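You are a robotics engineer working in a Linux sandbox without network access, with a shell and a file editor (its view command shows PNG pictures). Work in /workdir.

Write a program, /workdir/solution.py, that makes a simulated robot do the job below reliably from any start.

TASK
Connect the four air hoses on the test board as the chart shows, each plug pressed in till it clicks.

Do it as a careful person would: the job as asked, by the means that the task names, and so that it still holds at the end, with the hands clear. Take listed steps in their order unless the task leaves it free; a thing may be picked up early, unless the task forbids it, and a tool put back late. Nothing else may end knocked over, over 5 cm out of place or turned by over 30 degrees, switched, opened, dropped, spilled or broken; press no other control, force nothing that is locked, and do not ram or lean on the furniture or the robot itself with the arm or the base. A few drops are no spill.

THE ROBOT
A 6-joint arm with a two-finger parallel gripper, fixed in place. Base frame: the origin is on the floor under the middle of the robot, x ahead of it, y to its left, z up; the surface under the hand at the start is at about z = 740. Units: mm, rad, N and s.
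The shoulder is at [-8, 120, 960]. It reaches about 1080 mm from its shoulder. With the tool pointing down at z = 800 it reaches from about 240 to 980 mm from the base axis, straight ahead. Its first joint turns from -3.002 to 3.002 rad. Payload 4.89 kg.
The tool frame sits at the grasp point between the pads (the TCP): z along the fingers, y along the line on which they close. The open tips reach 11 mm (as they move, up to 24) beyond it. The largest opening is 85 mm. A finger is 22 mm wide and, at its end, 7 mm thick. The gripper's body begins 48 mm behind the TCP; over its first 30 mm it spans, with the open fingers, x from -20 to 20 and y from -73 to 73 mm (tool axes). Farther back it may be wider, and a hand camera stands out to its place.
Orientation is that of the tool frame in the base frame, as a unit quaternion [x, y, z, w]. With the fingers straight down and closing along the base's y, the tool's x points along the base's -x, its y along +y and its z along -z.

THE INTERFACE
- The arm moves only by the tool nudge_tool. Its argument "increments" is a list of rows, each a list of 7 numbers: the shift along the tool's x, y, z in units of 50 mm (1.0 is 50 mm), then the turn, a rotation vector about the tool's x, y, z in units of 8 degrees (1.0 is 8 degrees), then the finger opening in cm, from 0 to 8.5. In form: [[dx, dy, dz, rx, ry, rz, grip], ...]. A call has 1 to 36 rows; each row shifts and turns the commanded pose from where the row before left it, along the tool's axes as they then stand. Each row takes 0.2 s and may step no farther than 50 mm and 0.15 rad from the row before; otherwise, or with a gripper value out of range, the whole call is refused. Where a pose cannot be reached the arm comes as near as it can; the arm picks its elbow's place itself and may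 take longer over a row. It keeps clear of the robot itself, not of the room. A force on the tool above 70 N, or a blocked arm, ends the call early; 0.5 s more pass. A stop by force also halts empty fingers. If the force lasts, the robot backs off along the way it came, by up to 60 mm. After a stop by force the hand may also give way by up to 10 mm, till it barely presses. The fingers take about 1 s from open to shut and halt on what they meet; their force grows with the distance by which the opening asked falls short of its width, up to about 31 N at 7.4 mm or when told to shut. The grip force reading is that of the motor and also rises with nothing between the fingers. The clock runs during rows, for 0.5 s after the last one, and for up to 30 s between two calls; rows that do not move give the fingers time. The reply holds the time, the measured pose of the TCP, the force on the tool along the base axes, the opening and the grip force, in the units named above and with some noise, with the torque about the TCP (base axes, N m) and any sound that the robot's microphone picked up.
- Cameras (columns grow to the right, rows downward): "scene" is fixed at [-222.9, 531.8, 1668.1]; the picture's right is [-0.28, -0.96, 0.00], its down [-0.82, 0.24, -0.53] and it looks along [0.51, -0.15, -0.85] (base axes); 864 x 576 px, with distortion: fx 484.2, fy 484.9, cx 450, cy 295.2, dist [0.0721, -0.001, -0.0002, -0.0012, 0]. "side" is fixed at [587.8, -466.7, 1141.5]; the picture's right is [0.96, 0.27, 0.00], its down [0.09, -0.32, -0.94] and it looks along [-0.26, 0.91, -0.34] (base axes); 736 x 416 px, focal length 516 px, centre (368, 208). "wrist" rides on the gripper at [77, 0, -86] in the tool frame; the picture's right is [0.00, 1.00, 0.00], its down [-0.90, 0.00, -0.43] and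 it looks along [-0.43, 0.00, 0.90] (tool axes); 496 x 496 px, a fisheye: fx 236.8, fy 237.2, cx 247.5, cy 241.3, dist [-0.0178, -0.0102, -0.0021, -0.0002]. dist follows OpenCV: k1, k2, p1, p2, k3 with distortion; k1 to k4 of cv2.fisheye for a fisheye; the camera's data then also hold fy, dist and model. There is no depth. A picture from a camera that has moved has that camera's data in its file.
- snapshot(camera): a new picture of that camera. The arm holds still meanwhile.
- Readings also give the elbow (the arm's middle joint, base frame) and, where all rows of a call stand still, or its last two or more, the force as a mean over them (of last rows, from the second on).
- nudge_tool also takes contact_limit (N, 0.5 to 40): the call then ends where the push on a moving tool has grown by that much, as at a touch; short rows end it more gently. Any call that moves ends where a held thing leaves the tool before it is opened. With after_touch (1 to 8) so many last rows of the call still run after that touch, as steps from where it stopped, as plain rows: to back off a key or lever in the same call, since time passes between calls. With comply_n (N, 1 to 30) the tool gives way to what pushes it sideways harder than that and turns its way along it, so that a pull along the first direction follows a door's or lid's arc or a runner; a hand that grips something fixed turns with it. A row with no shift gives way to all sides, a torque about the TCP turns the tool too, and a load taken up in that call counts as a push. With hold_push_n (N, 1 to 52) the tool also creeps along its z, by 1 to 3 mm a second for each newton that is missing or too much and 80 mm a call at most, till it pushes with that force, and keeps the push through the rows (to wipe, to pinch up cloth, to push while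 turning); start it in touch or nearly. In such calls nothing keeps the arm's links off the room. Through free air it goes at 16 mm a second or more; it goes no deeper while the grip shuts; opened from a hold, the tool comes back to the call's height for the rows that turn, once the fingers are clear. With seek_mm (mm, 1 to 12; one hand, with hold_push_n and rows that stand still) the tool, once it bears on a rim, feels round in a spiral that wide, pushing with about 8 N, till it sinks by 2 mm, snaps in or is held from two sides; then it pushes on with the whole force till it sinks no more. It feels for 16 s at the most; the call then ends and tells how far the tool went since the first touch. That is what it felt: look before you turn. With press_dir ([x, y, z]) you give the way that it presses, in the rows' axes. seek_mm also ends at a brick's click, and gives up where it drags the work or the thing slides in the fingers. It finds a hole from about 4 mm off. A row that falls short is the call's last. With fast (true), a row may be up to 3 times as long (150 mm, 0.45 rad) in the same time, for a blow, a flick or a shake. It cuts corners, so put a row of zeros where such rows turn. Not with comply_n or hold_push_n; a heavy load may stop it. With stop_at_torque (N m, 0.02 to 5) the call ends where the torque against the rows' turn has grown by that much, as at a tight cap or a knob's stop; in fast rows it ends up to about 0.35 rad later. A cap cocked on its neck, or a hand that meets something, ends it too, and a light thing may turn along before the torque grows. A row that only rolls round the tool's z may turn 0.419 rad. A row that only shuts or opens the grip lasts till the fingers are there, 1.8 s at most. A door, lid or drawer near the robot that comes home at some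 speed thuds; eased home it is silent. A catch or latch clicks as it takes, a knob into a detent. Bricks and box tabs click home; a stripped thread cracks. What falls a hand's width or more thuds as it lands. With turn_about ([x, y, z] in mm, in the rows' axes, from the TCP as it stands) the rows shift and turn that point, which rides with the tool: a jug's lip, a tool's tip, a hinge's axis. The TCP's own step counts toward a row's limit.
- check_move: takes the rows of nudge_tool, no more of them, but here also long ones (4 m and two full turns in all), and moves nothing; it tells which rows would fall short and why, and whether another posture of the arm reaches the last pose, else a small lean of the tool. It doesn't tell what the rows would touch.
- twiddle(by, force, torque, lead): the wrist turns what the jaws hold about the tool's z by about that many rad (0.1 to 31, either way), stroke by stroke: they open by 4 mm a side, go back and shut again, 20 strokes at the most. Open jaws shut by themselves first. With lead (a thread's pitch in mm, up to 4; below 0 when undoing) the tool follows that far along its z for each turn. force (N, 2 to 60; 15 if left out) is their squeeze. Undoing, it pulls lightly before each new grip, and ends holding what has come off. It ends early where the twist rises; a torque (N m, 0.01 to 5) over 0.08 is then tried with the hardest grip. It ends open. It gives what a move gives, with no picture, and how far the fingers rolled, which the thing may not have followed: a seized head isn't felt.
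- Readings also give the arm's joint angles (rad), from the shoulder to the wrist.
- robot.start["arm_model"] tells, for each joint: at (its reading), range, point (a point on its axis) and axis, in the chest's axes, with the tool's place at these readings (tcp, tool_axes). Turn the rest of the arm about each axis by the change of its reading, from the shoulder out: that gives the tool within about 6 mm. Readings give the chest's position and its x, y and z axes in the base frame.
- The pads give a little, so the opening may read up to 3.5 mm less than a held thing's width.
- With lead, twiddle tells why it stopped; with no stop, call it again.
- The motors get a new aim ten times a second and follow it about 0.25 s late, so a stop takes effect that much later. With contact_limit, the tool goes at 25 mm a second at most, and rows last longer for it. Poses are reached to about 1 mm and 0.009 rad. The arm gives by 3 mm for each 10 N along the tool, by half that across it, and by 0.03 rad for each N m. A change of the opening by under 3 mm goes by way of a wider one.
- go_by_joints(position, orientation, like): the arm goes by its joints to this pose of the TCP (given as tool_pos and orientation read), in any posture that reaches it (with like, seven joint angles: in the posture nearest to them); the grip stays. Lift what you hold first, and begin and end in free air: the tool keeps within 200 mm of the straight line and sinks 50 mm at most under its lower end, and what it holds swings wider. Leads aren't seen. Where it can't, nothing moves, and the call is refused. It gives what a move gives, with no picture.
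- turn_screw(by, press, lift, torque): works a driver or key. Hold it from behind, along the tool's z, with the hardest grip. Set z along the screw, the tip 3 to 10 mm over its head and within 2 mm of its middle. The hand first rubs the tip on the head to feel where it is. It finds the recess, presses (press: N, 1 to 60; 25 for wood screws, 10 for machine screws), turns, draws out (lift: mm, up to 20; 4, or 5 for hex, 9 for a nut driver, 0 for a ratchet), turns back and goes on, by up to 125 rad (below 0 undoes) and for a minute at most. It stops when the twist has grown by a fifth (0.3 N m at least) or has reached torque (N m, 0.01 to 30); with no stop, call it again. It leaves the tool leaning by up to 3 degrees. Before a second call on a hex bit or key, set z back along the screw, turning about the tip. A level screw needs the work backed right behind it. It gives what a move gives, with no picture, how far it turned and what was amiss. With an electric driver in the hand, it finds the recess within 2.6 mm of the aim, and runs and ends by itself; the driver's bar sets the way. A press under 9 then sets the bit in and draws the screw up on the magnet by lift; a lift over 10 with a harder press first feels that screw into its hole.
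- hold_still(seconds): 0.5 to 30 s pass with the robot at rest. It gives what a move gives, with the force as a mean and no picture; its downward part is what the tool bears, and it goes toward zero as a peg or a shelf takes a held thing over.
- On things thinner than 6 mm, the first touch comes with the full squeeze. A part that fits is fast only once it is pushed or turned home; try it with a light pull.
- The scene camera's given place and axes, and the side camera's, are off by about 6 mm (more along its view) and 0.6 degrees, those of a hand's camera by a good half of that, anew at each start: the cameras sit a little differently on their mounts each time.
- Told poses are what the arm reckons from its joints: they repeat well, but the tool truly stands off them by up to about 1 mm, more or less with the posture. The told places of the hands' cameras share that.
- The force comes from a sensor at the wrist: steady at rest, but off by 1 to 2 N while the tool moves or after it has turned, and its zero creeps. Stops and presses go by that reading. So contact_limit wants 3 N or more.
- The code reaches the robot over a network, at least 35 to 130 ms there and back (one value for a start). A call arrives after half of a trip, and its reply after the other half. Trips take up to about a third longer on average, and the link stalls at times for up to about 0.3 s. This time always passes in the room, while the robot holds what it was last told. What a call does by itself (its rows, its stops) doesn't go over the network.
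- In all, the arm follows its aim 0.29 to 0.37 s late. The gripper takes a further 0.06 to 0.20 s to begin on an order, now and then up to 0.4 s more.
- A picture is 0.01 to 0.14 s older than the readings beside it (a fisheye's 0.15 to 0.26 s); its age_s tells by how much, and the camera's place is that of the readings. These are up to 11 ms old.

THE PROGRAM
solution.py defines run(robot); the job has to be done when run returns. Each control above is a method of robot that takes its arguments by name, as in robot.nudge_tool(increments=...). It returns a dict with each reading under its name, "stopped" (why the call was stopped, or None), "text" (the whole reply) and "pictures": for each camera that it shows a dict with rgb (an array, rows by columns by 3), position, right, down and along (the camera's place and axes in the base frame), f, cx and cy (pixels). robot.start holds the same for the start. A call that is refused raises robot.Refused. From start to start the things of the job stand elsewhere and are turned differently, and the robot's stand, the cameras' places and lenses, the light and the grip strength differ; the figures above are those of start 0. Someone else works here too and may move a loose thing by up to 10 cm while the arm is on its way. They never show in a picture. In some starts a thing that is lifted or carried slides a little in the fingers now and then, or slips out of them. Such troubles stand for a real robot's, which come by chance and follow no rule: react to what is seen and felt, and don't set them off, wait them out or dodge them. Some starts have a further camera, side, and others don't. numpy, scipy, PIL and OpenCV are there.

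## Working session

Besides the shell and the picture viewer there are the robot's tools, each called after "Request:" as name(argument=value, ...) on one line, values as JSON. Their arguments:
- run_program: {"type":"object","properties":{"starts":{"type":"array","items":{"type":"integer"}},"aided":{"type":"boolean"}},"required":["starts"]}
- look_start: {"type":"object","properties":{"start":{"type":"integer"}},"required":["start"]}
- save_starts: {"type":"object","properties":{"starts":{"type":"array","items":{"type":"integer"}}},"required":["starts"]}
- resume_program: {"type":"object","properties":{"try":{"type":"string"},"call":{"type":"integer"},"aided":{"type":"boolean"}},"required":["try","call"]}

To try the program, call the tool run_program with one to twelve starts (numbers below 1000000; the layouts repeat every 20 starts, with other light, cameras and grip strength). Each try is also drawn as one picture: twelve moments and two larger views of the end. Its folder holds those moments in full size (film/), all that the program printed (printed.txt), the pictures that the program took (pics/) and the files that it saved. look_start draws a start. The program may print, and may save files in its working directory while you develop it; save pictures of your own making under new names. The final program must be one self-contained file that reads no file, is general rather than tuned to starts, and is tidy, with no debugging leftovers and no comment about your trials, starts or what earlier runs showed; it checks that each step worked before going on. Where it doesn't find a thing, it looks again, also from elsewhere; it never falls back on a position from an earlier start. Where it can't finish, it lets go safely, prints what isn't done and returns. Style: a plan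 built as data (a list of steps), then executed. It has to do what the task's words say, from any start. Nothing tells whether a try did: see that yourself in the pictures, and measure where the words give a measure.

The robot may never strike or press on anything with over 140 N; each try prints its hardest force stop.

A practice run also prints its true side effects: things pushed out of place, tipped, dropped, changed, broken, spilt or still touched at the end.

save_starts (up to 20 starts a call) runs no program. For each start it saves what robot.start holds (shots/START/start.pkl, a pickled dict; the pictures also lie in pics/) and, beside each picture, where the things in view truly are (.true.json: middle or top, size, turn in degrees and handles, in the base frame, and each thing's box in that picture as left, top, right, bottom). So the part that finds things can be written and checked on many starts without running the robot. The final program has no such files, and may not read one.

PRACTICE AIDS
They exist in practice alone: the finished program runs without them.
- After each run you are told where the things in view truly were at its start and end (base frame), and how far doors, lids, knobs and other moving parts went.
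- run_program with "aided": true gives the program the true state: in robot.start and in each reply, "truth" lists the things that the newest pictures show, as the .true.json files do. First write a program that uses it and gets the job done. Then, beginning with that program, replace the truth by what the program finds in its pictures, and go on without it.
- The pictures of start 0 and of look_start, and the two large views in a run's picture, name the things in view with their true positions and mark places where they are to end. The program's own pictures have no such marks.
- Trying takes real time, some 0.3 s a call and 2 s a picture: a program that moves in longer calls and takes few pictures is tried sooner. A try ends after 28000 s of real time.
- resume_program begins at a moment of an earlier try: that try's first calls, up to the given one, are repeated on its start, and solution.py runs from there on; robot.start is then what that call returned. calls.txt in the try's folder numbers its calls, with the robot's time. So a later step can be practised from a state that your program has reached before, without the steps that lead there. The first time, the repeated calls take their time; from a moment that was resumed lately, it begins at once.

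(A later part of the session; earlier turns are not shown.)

View /workdir/v/scene0.png

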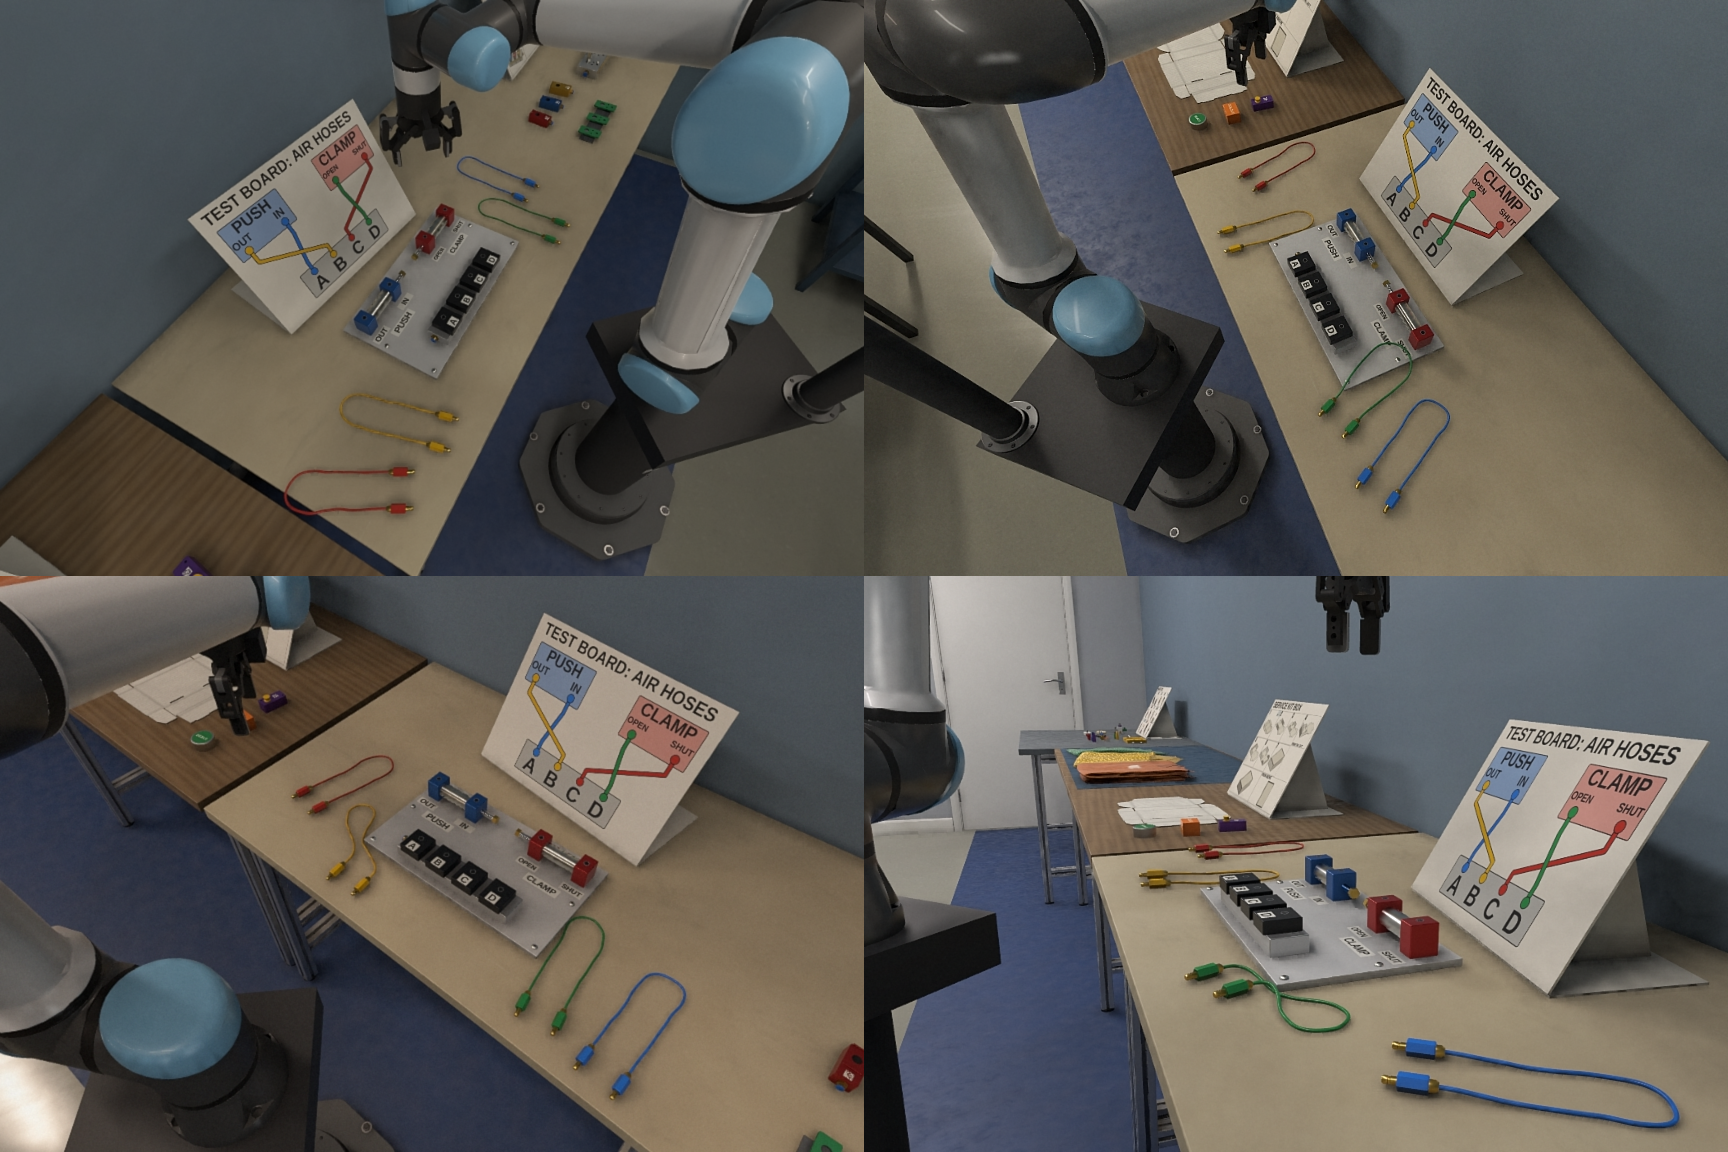

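View /workdir/v/scene1.png

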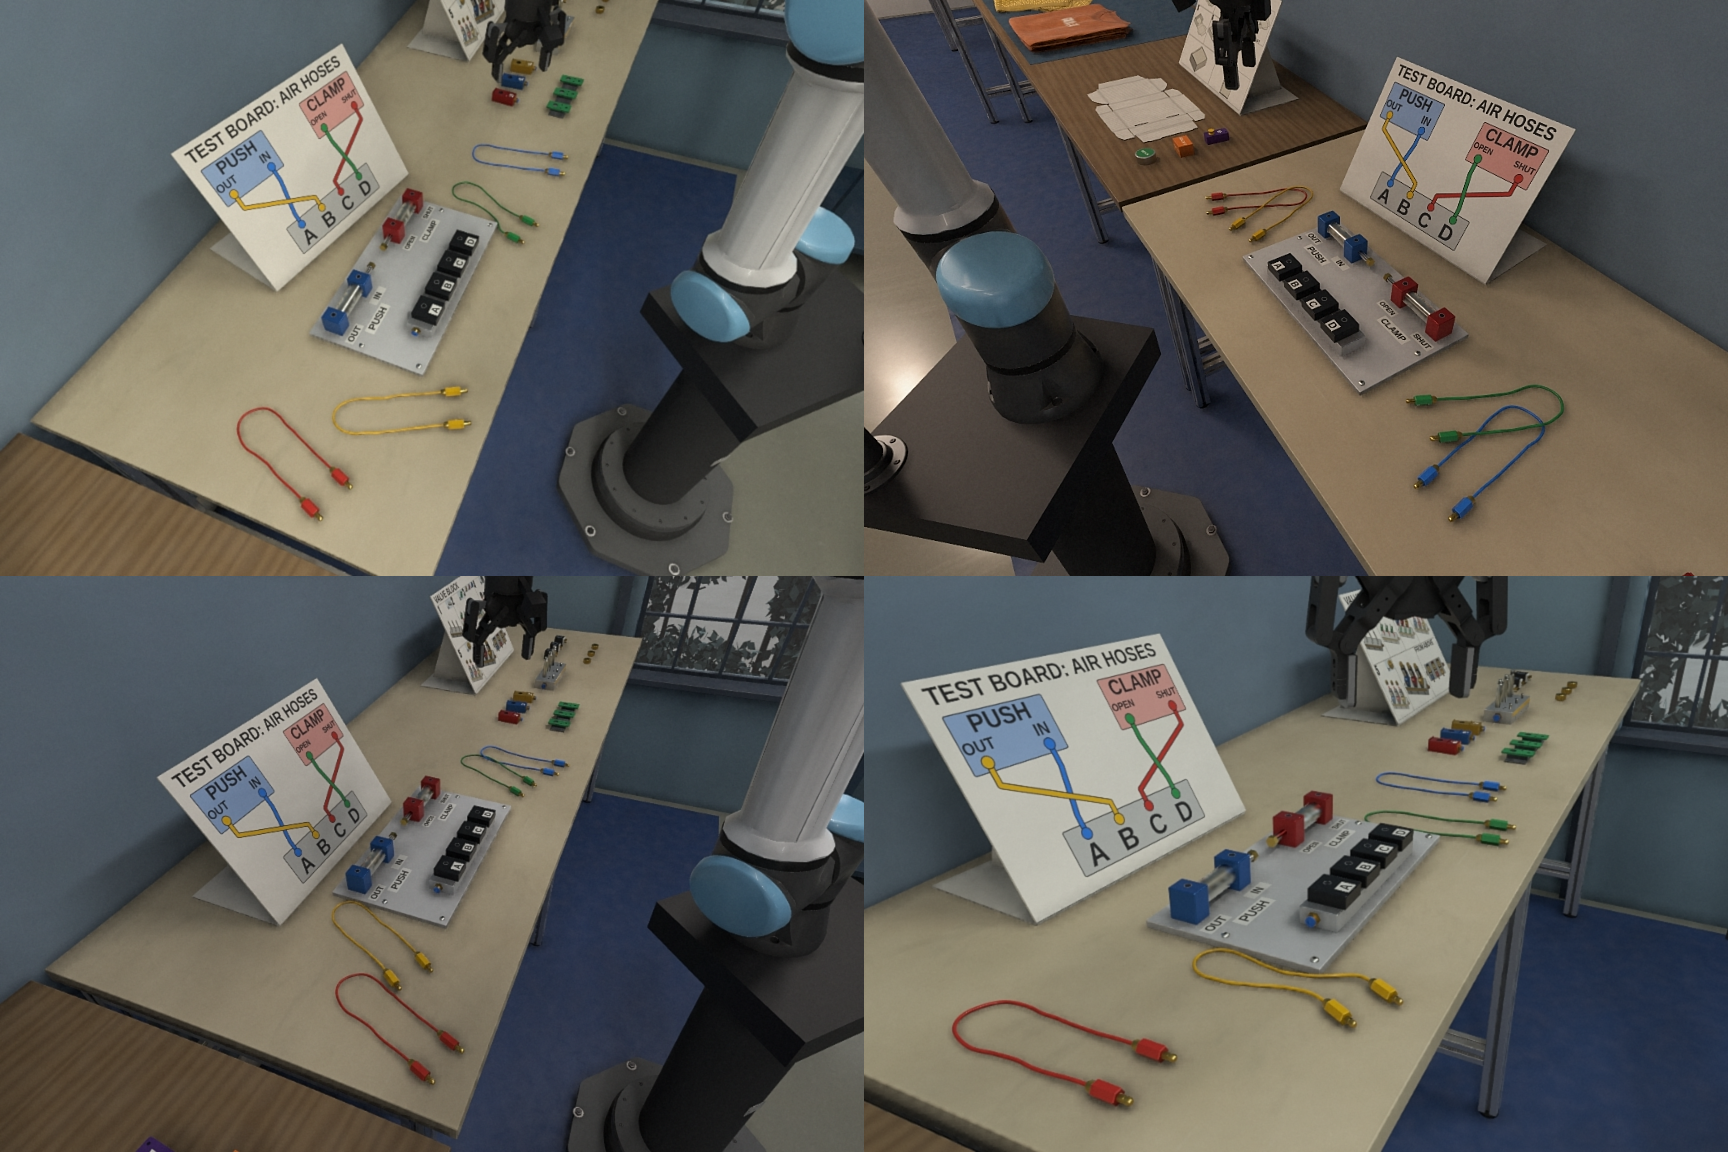

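View /workdir/v/scene2.png

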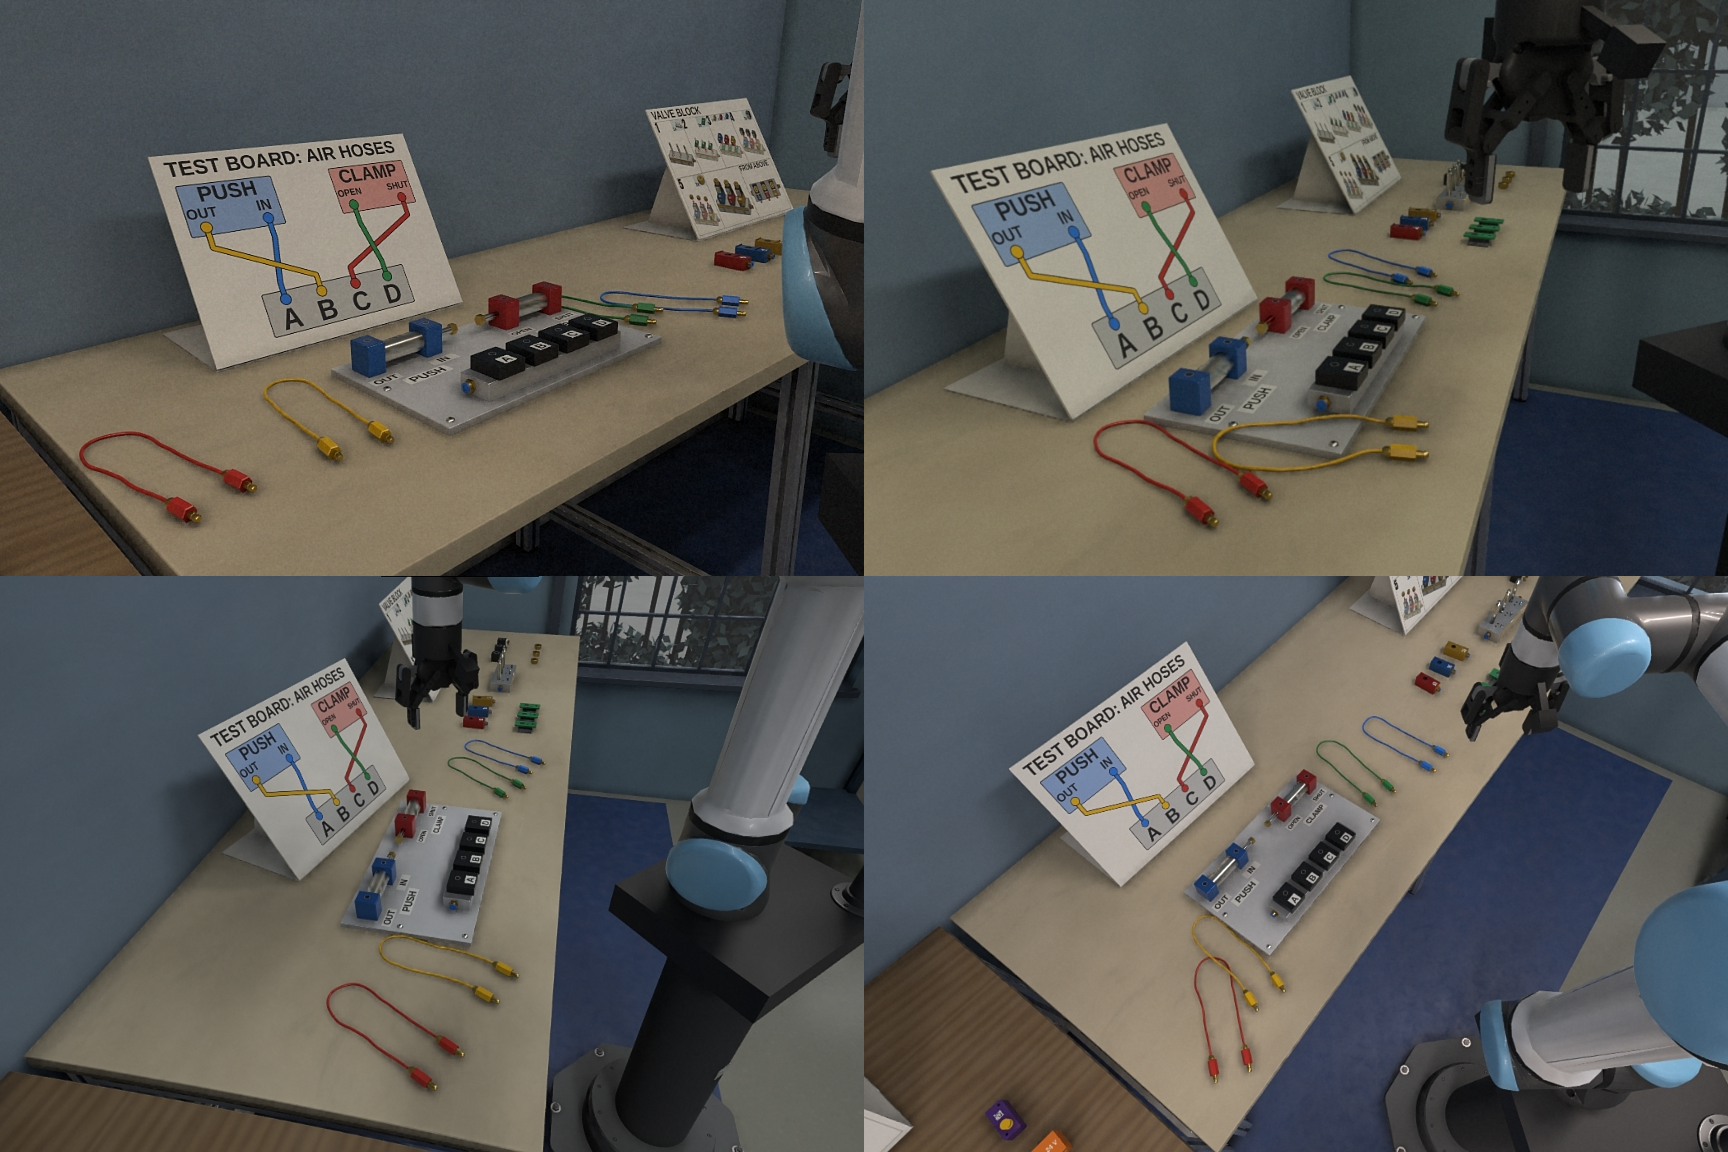

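View /workdir/v/scene3.png

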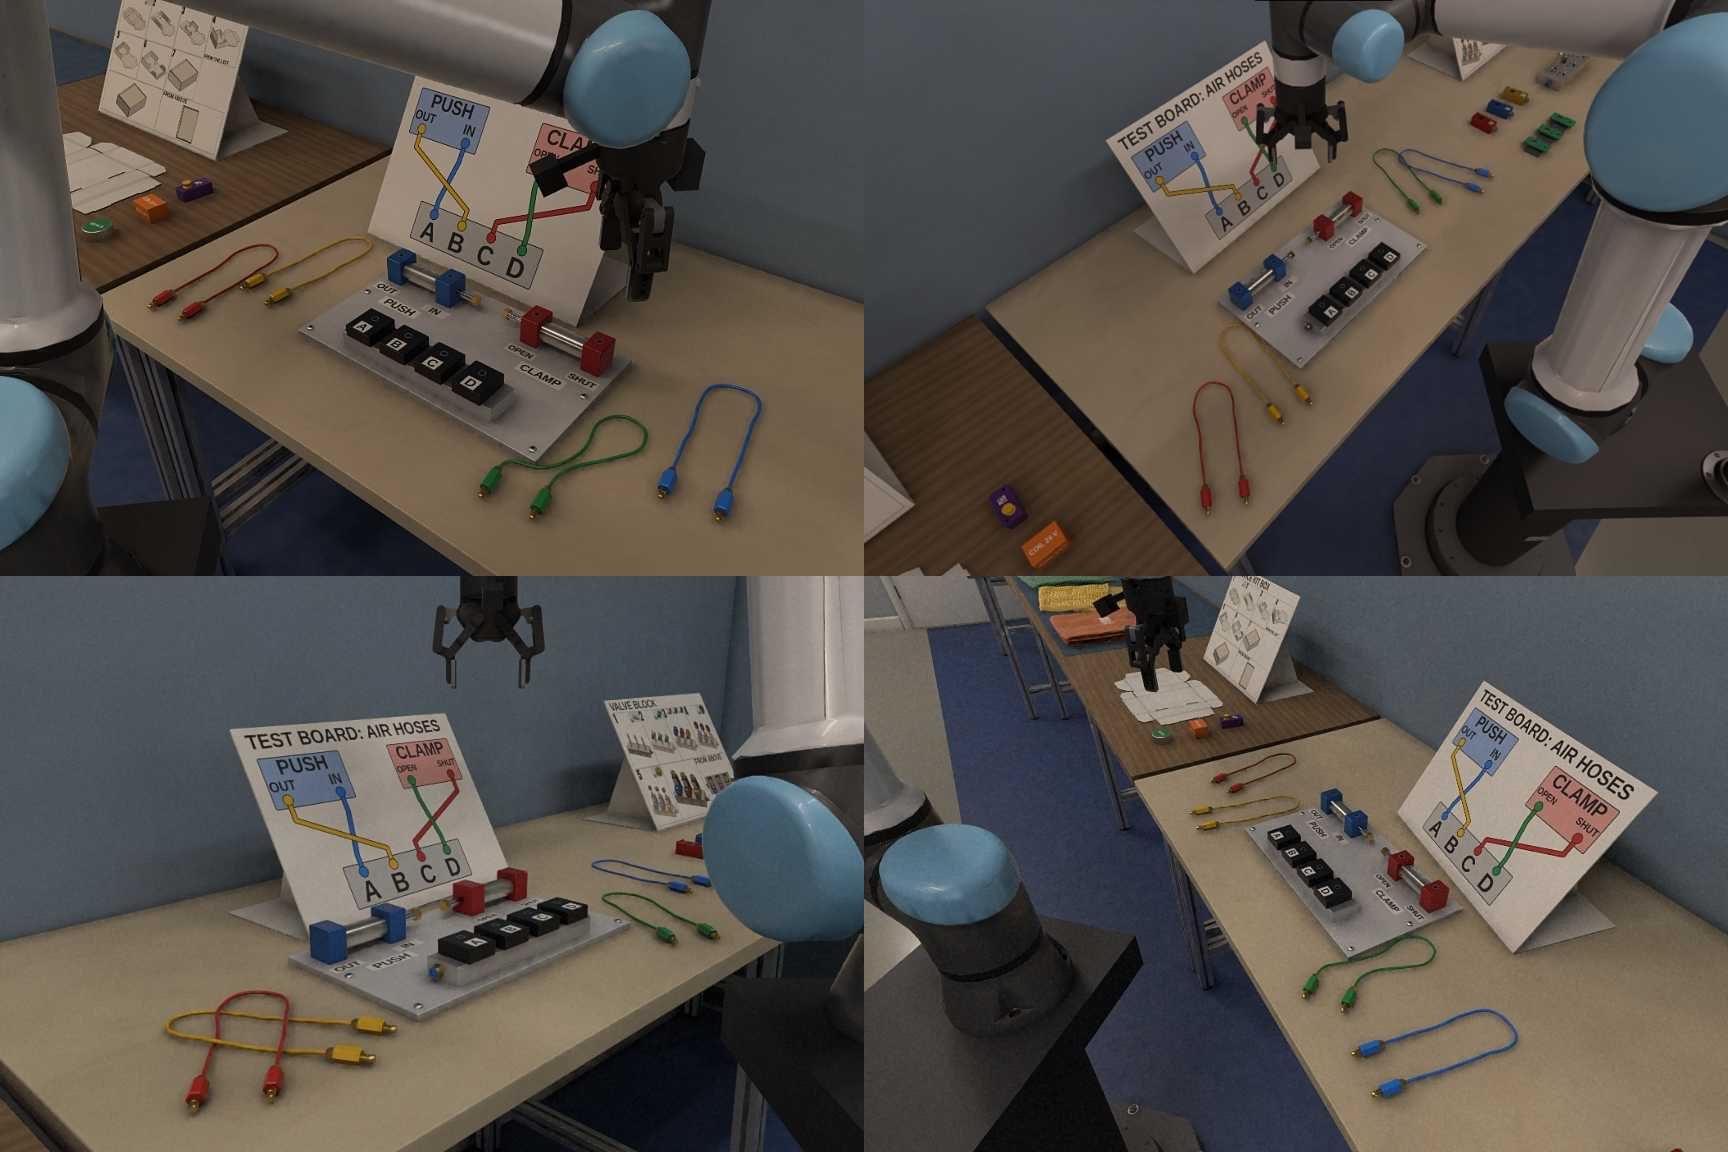

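View /workdir/v/scene4.png

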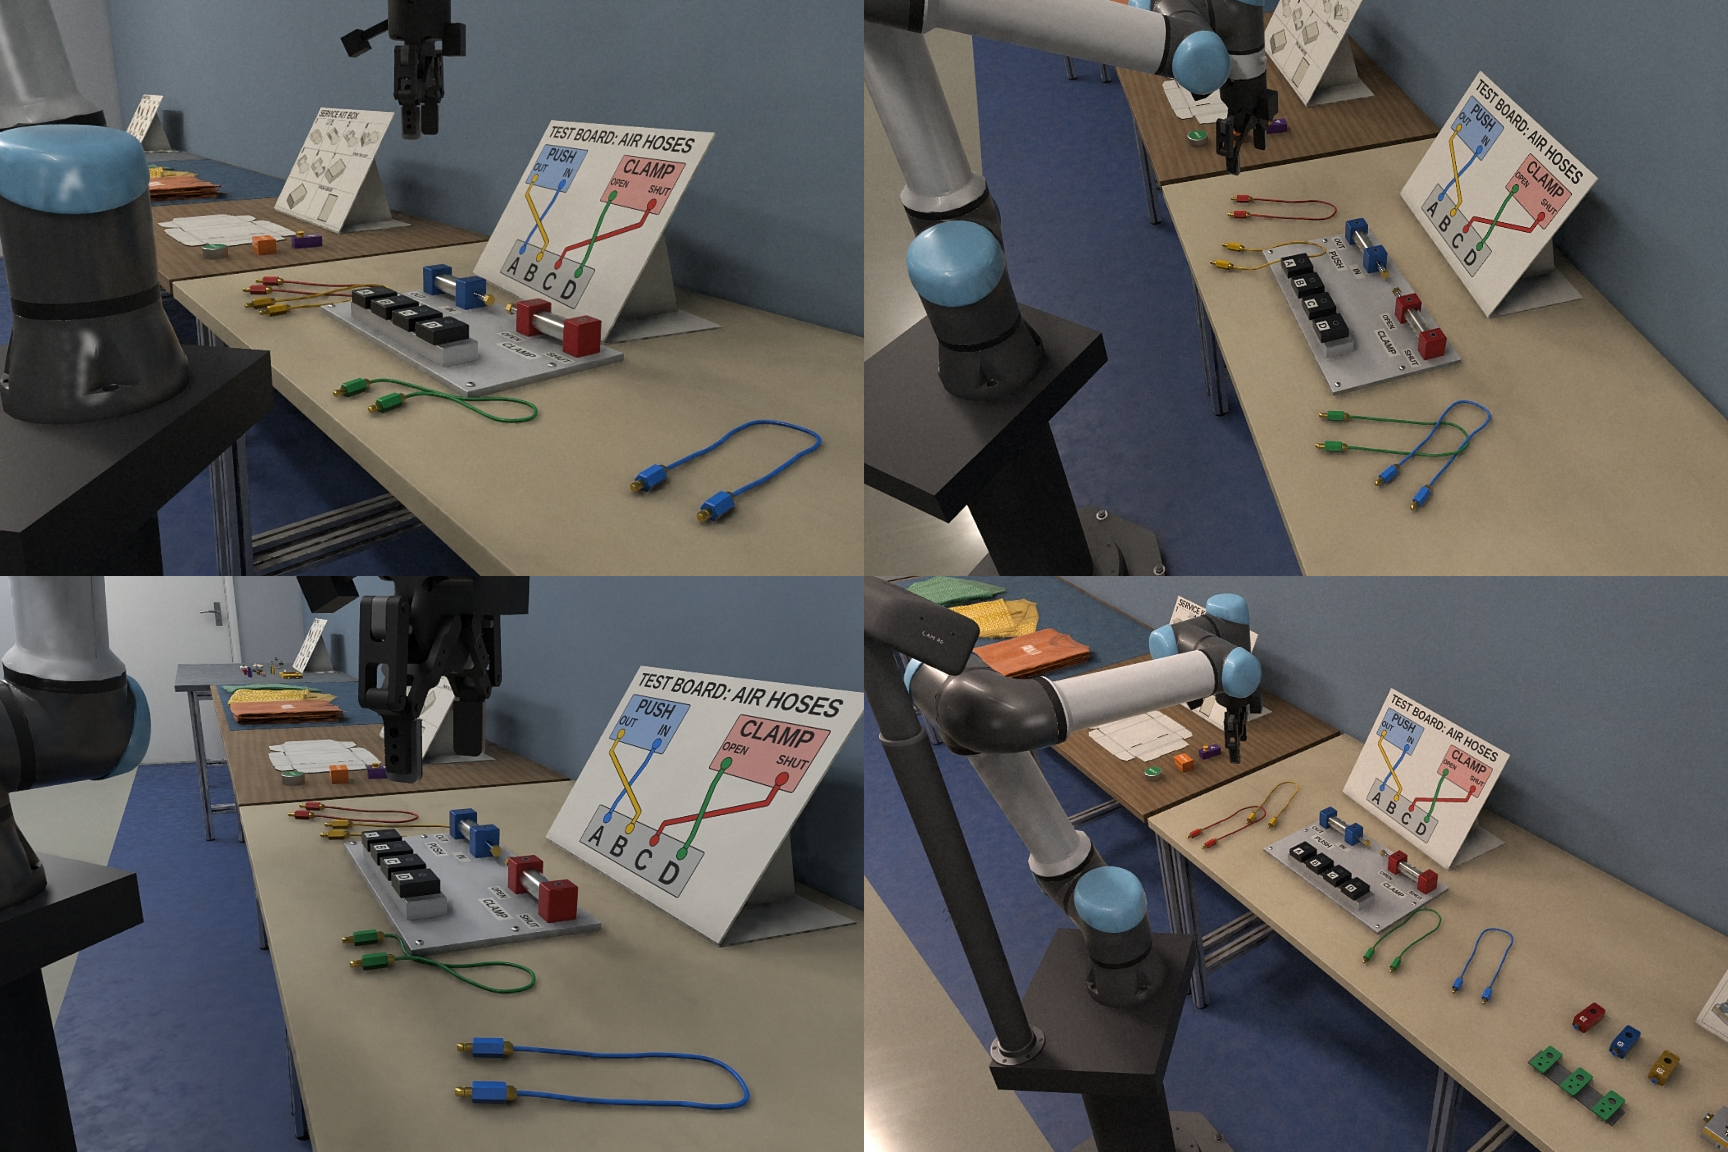

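```bash
cd /workdir; python3 -c "
import json,glob
for i in range(20):
    seen={}
    for c in ['scene','wrist','side']:
        for t in json.load(open(f'shots/{i}/pics/000_{c}.true.json'))['things']:
            seen[(t['name'],tuple(t['centre']))]=t
    print(i, ' | '.join(f\"{k[0][:1] if 'plug' in k[0] else k[0]} {[int(x) for x in k[1]]} {t.get('yaw')}\"+('' if t.get('tilt') in (90,0) else ' T%s'%t.get('tilt')) for k,t in sorted(seen.items()) if 'air hose' not in k[0]))
"
```

```text
0 b [571, 129, 747] -49.0 | b [610, 83, 747] -49.0 | g [422, 104, 747] -45.0 | g [464, 62, 747] -45.0 | hose chart [541, 622, 873] -53.0 | r [-59, 585, 747] -16.0 | r [-1, 569, 747] -16.0 | y [22, 494, 747] -31.0 | y [73, 463, 747] -31.0
1 b [518, -30, 747] -19.0 | b [575, -50, 747] -19.0 | coil carton [-120, 771, 755] -50.0 | g [414, 67, 747] -22.0 | g [470, 44, 747] -22.0 | marked housing [-60, 845, 756] 39.0 | r [6, 581, 747] -28.0 | r [59, 553, 747] -28.0 | seal tin [-194, 711, 750] -35.0 | y [42, 395, 747] -48.0 | y [82, 350, 747] -48.0
2 b [544, 13, 747] -47.0 | b [584, -31, 747] -47.0 | g [469, 102, 747] -35.0 | g [519, 68, 747] -35.0 | r [97, 607, 747] -54.0 | r [132, 558, 747] -54.0 | y [173, 392, 747] -41.0 | y [219, 353, 747] -41.0
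3 b [683, 115, 747] -79.0 | b [694, 56, 747] -79.0 | g [413, 182, 747] -26.0 | g [466, 156, 747] -26.0 | hose chart [719, 516, 873] -53.0 | r [65, 706, 747] -40.0 | r [111, 667, 747] -40.0 | y [101, 509, 747] -50.0 | y [139, 463, 747] -50.0
4 b [567, 92, 747] -37.0 | b [615, 57, 747] -37.0 | g [419, 271, 747] -58.0 | g [450, 221, 747] -58.0 | r [42, 804, 747] -63.0 | r [69, 750, 747] -63.0 | seal plate [773, -30, 756] -45.0 | y [81, 548, 747] -18.0 | y [138, 529, 747] -18.0
5 b [617, -10, 747] -36.0 | b [665, -46, 747] -37.0 | g [600, 117, 747] -72.0 | g [640, 60, 747] -69.0 | r [100, 586, 747] -65.0 | r [121, 532, 747] -58.0 | y [179, 496, 747] -24.0 | y [233, 466, 747] -28.0
6 b [671, 21, 747] -50.0 | b [696, -27, 747] -48.0 | g [626, 139, 747] -73.0 | g [654, 88, 747] -76.0 | r [61, 599, 747] -65.0 | r [87, 544, 747] -65.0 | y [223, 586, 747] -78.0 | y [236, 527, 747] -78.0
7 b [634, 178, 747] -45.0 | b [676, 136, 747] -45.0 | g [473, 253, 747] -41.0 | g [518, 214, 747] -41.0 | r [105, 830, 747] -45.0 | r [148, 788, 747] -45.0 | y [148, 609, 747] -72.0 | y [167, 552, 747] -72.0
8 b [691, 57, 747] -20.0 | b [747, 36, 747] -20.0 | g [654, 196, 747] -21.0 | g [710, 175, 747] -21.0 | r [139, 694, 747] -35.0 | r [188, 659, 747] -35.0 | y [251, 584, 747] -52.0 | y [288, 537, 747] -52.0
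9 b [596, 196, 747] -75.0 | b [612, 138, 747] -75.0 | g [496, 215, 747] -68.0 | g [518, 160, 747] -68.0 | r [123, 689, 747] -74.0 | r [140, 631, 747] -74.0 | y [130, 472, 747] -33.0 | y [180, 439, 747] -33.0
10 b [626, -53, 747] -73.0 | b [643, -110, 747] -73.0 | g [572, 62, 747] -83.0 | g [579, 2, 747] -83.0 | hose chart [724, 436, 873] -60.0 | r [63, 584, 747] -71.0 | r [83, 527, 747] -71.0 | y [126, 434, 747] -68.0 | y [148, 378, 747] -68.0
11 b [746, 72, 747] -46.0 | b [788, 29, 747] -46.0 | g [671, 228, 747] -58.0 | g [702, 177, 747] -58.0 | r [139, 617, 747] -82.0 | r [147, 558, 747] -82.0 | y [248, 542, 747] -64.0 | y [274, 488, 747] -64.0
12 b [642, 136, 747] -36.0 | b [691, 101, 747] -36.0 | g [450, 159, 747] -35.0 | g [499, 125, 747] -35.0 | r [18, 566, 747] -37.0 | r [66, 530, 747] -37.0 | y [148, 597, 747] -48.0 | y [188, 552, 747] -48.0
13 b [607, 43, 747] -36.0 | b [656, 8, 747] -30.0 | g [556, 190, 747] -67.0 | g [581, 134, 747] -64.0 | hose chart [608, 609, 873] -42.0 | r [-69, 617, 747] -79.0 | r [-58, 558, 747] -79.0 | y [67, 508, 747] -55.0 | y [101, 458, 747] -55.0
14 b [638, 30, 747] -54.0 | b [673, -19, 747] -54.0 | g [421, 110, 747] -76.0 | g [436, 52, 747] -76.0 | hose chart [631, 499, 873] -43.0 | r [51, 607, 747] -82.0 | r [64, 547, 747] -84.0 T88 | y [110, 487, 747] -15.0 | y [168, 470, 747] -17.0
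15 b [531, 69, 747] -53.0 | b [567, 21, 747] -53.0 | g [428, 148, 747] -8.0 | g [488, 140, 747] -8.0 | r [58, 669, 747] -29.0 | r [110, 640, 747] -29.0 | y [75, 536, 747] -52.0 | y [112, 488, 747] -52.0
16 b [550, 33, 747] -34.0 | b [600, -1, 747] -34.0 | g [237, 170, 747] -33.0 | g [287, 138, 747] -33.0 | hose chart [457, 623, 873] -55.0 | r [-63, 597, 747] -83.0 | r [-57, 539, 747] -79.0 | y [-16, 466, 747] -44.0 | y [22, 435, 747] -43.0
17 b [677, 106, 747] -21.0 T89 | b [733, 92, 747] -11.0 | g [562, 174, 747] -68.0 | g [583, 118, 747] -68.0 | r [130, 643, 747] -66.0 | r [154, 588, 747] -66.0 | y [200, 486, 747] -81.0 | y [209, 427, 747] -81.0
18 b [651, 52, 747] -65.0 | b [676, -3, 747] -65.0 | g [439, 188, 747] -47.0 | g [479, 144, 747] -47.0 | r [40, 626, 747] -71.0 | r [60, 569, 747] -71.0 | seal plate [808, -136, 756] -45.0 | seal plate [852, -180, 756] -45.0 | seal rest [852, -180, 747] -45.0 | valve body [902, -31, 752] -48.0 | y [153, 550, 747] -61.0 | y [182, 497, 747] -61.0
19 b [700, 76, 747] -23.0 | b [756, 53, 747] -23.0 | g [522, 147, 747] -23.0 | g [577, 123, 747] -23.0 | r [78, 549, 747] -41.0 | r [123, 510, 747] -41.0 | y [210, 628, 747] -17.0 T89 | y [268, 611, 747] -17.0
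```

Request:
look_start(start=12)

```text
clock: 0.0
tool_pos: [583.1, 196.8, 998.8]
orientation: [0.0, 1.0, 0.0, 0.0]
contact_force: [0.0, 0.0, 0.0]
wrist_torque: [0.0, 0.0, 0.0]
opening: 85.2
gripper_force: 0.0
joint angles: [0.117, 0.178, 0.0, 1.751, 1.93, 1.571, 0.119]
elbow: [133.8, 16.0, 1378.0]
chest position: [0.1, -0.1, 959.9]
chest axes: [[1.0, 0.0, 0.0], [0.0, 1.0, 0.0], [0.0, 0.0, 1.0]]
pictures: runs/002_start12/pics/000_scene.png, runs/002_start12/pics/000_wrist.png, runs/002_start12/pics/000_side.png
```

```bash
cd /workdir; python3 -c "
import cv2,numpy as np
im=cv2.imread('shots/12/pics/000_scene.png')
a=cv2.resize(im[230:540,280:780],None,fx=3,fy=3,interpolation=cv2.INTER_CUBIC)
a=np.clip((a/255.)**0.7*255,0,255).astype('uint8')
cv2.imwrite('v/a.png',a)
im=cv2.imread('shots/18/pics/000_scene.png')
a=cv2.resize(im[440:560,440:600],None,fx=6,fy=6,interpolation=cv2.INTER_CUBIC)
cv2.imwrite('v/b.png',a)
"
```

```text
(no output)
```

View /workdir/v/a.png

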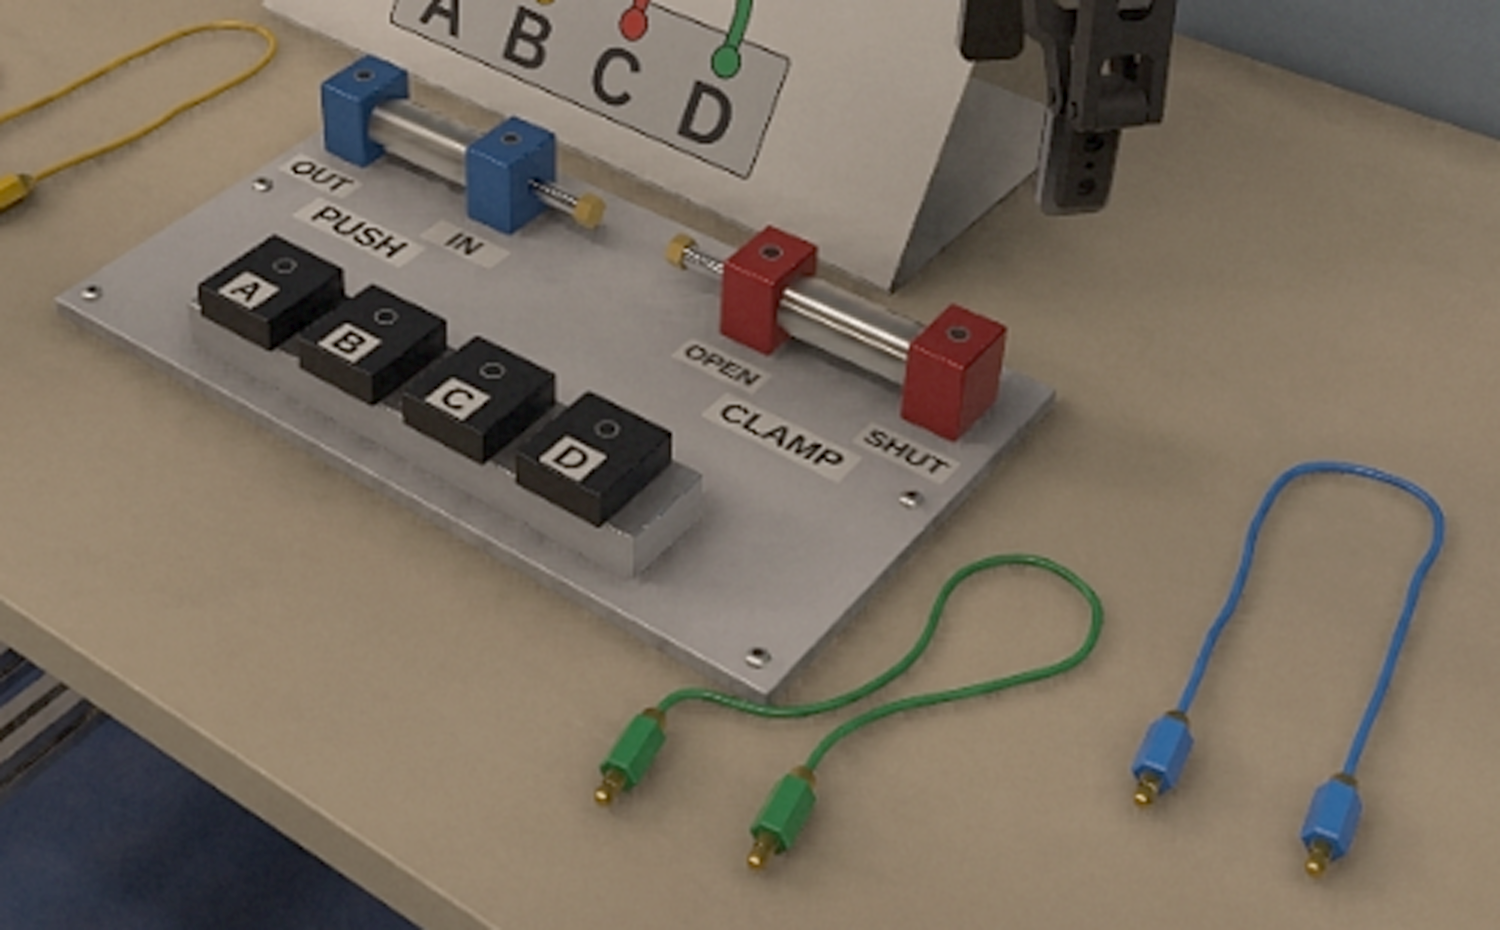

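View /workdir/v/b.png

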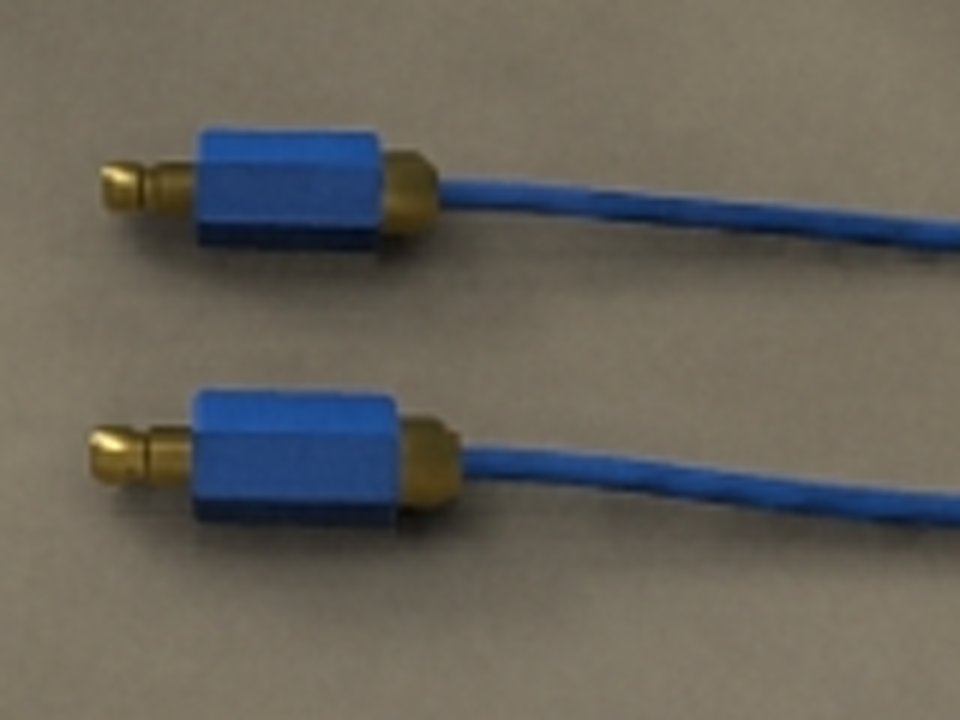

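```bash
mkdir -p /workdir/dev && cd /workdir && cat > dev/base0.py <<'EOF'
import time, pickle
import numpy as np, cv2
from scipy.spatial.transform import Rotation as Rot
UP=np.array([0,0,1.])
def unit(v):
    v=np.asarray(v,float); return v/np.linalg.norm(v)
def frame(z,x):
    z=unit(z); x=unit(np.asarray(x,float)-z*np.dot(x,z)); return np.column_stack([x,np.cross(z,x),z])
class Arm:
    def __init__(s,robot):
        s.r=robot; s.take(robot.start); s.grip=min(85,robot.start['opening']); s.n=0
    def take(s,rep):
        s.rep=rep; s.p=np.array(rep['tool_pos'],float); s.R=Rot.from_quat(rep['orientation']).as_matrix(); return rep
    def rows(s,path,step=40,ang=0.14):
        rows=[]; p,R=s.p,s.R
        for (q,Q) in path:
            w=Rot.from_matrix(R.T@Q).as_rotvec()
            n=max(1,int(np.ceil(max(np.linalg.norm(q-p)/step,np.linalg.norm(w)/ang))))
            for i in range(n):
                Ri=R@Rot.from_rotvec(w*i/n).as_matrix()
                rows.append([*(Ri.T@(q-p)/n/50),*(w/n/np.radians(8)),s.grip/10])
            p,R=q,Q
        return [[float(v) for v in r] for r in rows]
    def go(s,p,R=None,step=40,ang=0.14,**kw):
        R=s.R if R is None else R; p=np.asarray(p,float)
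        rows=s.rows([(p,R)],step,ang)
        for i in range(0,len(rows),36):
            t=time.time()
            rep=s.take(s.r.nudge_tool(increments=rows[i:i+36],**kw))
            print('go',np.round(p,1),'->',rep['tool_pos'],'F',rep['contact_force'],'open',rep['opening'],rep['stopped'],'clock',rep['clock'],'dt %.1f'%(time.time()-t), 'dR %.4f'%Rot.from_matrix(R.T@s.R).magnitude(),rep.get('sound'))
            if rep['stopped']: print(rep['text']); break
        return rep
    def setgrip(s,w,n=1):
        s.grip=w
        rep=s.take(s.r.nudge_tool(increments=[[0,0,0,0,0,0,w/10]]*n)); print('grip',w,rep['opening'],rep['gripper_force'],rep['contact_force'],rep['stopped']); return rep
    def snap(s,cam,tag=''):
        t=time.time()
        rep=s.r.snapshot(camera=cam); pic=dict(rep['pictures'][cam])
        s.n+=1
        pickle.dump(dict(pic=pic,p=s.p,R=s.R,rep={k:v for k,v in rep.items() if k not in('pictures','scene','side','wrist')}),open(f's{s.n:03d}_{cam}_{tag}.pkl','wb'))
        print('snap',s.n,cam,tag,'dt %.1f'%(time.time()-t))
        return pic
EOF
cat > dev/e1.py <<'EOF'
def run(robot):
    a=Arm(robot)
    print(robot.start.get('truth'))
    print([m for m in dir(robot) if not m.startswith('_')])
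    v=unit([0.74,0.67,0]); u=np.array([v[1],-v[0],0])
    c=np.array([350,350,740.])
    def look(target,dist,tilt,h,tag):
        # camera axis along d, at dist from target
        d=np.cos(tilt)*-UP+np.sin(tilt)*h
        t=tilt-np.arcsin(0.43)
        z=np.cos(t)*-UP+np.sin(t)*h
        x=-(np.cos(t)*h+np.sin(t)*UP)
        R=frame(z,x)
        p=target-d*dist-R@np.array([77,0,-86.])
        rep=a.go(p,R)
        a.snap('wrist',tag)
        return rep
    rep=look(c,330,0.45,v,'a'); print(rep.keys(), type(rep['pictures']), list(rep['pictures'].keys())); print(rep['text'])
    a.snap('scene');a.snap('side')
    look(c+u*100,260,0.45,v,'b')
    look(c-u*100,260,0.45,v,'c')
    for du in (-110,-40,40,110):
        look(c+u*du+30*UP,180,0.45,v,'d')
    for du in (110,40,-40,-110):
        look(c+u*du+30*UP-v*70,180,0.45,v,'e')
    look(c+30*UP,200,0.9,v,'f')
    a.snap('scene');a.snap('side')
    a.setgrip(15)
    a.snap('wrist');a.snap('scene');a.snap('side')
    print(a.r.check_move(increments=[[0,0,0,0,0,0,2],[8,0,0,0,0,0,2],[8,0,0,0,0,0,2]]))
EOF
cat dev/base0.py dev/e1.py > solution.py
```

```text
(no output)
```

Request:
run_program(starts=[0], aided=true)

```text
start 0: the program ran to its end; ended at 21 s after 33 calls; force stops 0; side effects: none; picture: runs/003_start0/film.png
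truly, at the start (base frame, mm): blue air hose middle [681.0, 184.0, 743.0]; blue plug middle [571.0, 129.0, 747.0], turned -49.0 degrees; blue plug middle [610.0, 83.0, 747.0], turned -49.0 degrees; yellow air hose middle [109.0, 581.0, 743.0]; yellow plug middle [22.0, 494.0, 747.0], turned -31.0 degrees; yellow plug middle [73.0, 463.0, 747.0], turned -31.0 degrees; red air hose middle [3.0, 692.0, 743.0]; red plug middle [-59.0, 585.0, 747.0], turned -16.0 degrees; red plug middle [-1.0, 569.0, 747.0], turned -16.0 degrees; green air hose middle [527.0, 168.0, 743.0]; green plug middle [422.0, 104.0, 747.0], turned -45.0 degrees; green plug middle [464.0, 62.0, 747.0], turned -45.0 degrees; hose chart middle [541.0, 622.0, 873.0], turned -53.0 degrees
truly, at the end (base frame, mm): blue air hose middle [681.0, 184.0, 743.0]; blue plug middle [571.0, 129.0, 747.0], turned -49.0 degrees; blue plug middle [610.0, 83.0, 747.0], turned -49.0 degrees; yellow air hose middle [109.0, 581.0, 743.0]; yellow plug middle [22.0, 494.0, 747.0], turned -31.0 degrees; yellow plug middle [73.0, 463.0, 747.0], turned -31.0 degrees; red air hose middle [3.0, 692.0, 743.0]; red plug middle [-59.0, 585.0, 747.0], turned -16.0 degrees; red plug middle [-1.0, 569.0, 747.0], turned -16.0 degrees; green air hose middle [527.0, 168.0, 743.0]; green plug middle [422.0, 104.0, 747.0], turned -45.0 degrees; green plug middle [464.0, 62.0, 747.0], turned -45.0 degrees; hose chart middle [541.0, 622.0, 873.0], turned -53.0 degrees
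 dt 1.6
snap 15 scene  dt 1.3
snap 16 side  dt 0.7
grip 15 15.0 0.1 [0.0, -0.3, 3.2] None
snap 17 wrist  dt 0.9
snap 18 scene  dt 1.3
snap 19 side  dt 0.7
{'stopped': None, 'text': "would fall short: row 2, 3 (row 2: the arm would meet the robot's body; short by 364.0 mm and 0.0 rad; another posture of the arm reaches the last pose)", 'would fall short': "row 2, 3 (row 2: the arm would meet the robot's body; short by 364.0 mm and 0.0 rad; another posture of the arm reaches the last pose)", 'truth': [{'name': 'blue air hose', 'centre': [681.0, 184.0, 743.0], 'corners': [[627.0, 98.0, 747.0], [755.0, 214.0, 742.0], [722.0, 249.0, 742.0], [588.0, 144.0, 747.0]], 'top_z': 747.0}, {'name': 'blue plug', 'centre': [571.0, 129.0, 747.0], 'size': [16.0, 14.0, 47.0], 'yaw': -49.0, 'tilt': 90, 'foot_top_z': [740.0, 754.0]}, {'name': 'blue plug', 'centre': [610.0, 83.0, 747.0], 'size': [16.0, 14.0, 47.0], 'yaw': -49.0, 'tilt': 90, 'foot_top_z': [740.0, 754.0]}, {'name': 'yellow air hose', 'centre': [109.0, 581.0, 743.0], 'corners': [[33.0, 514.0, 747.0], [85.0, 482.0, 747.0], [168.0, 637.0, 742.0], [132.0, 656.0, 742.0]], 'top_z': 747.0}, {'name': 'yellow plug', 'centre': [22.0, 494.0, 747.0], 'size': [16.0, 14.0, 47.0], 'yaw': -31.0, 'tilt': 90, 'foot_top_z': [740.0, 754.0]}, {'name': 'yellow plug', 'centre': [73.0, 463.0, 747.0], 'size': [16.0, 14.0, 47.0], 'yaw': -31.0, 'tilt': 90, 'foot_top_z': [740.0, 754.0]}, {'name': 'red air hose', 'centre': [3.0, 692.0, 743.0], 'corners': [[-53.0, 607.0, 747.0], [5.0, 591.0, 747.0], [47.0, 752.0, 742.0], [5.0, 771.0, 742.0]], 'top_z': 747.0}, {'name': 'red plug', 'centre': [-59.0, 585.0, 747.0], 'size': [16.0, 14.0, 47.0], 'yaw': -16.0, 'tilt': 90, 'foot_top_z': [740.0, 754.0]}, {'name': 'red plug', 'centre': [-1.0, 569.0, 747.0], 'size': [16.0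, 14.0, 47.0], 'yaw': -16.0, 'tilt': 90, 'foot_top_z': [740.0, 754.0]}, {'name': 'green air hose', 'centre': [527.0, 168.0, 743.0], 'corners': [[438.0, 120.0, 747.0], [480.0, 78.0, 747.0], [593.0, 204.0, 742.0], [563.0, 239.0, 742.0]], 'top_z': 747.0}, {'name': 'green plug', 'centre': [422.0, 104.0, 747.0], 'size': [16.0, 14.0, 47.0], 'yaw': -45.0, 'tilt': 90, 'foot_top_z': [740.0, 754.0]}, {'name': 'green plug', 'centre': [464.0, 62.0, 747.0], 'size': [16.0, 14.0, 47.0], 'yaw': -45.0, 'tilt': 90, 'foot_top_z': [740.0, 754.0]}, {'name': 'hose chart', 'centre': [541.0, 622.0, 873.0], 'size': [420.0, 193.0, 265.0], 'yaw': -53.0, 'tilt': 0, 'foot_top_z': [740.0, 1005.0]}], 'pictures': {}}
```

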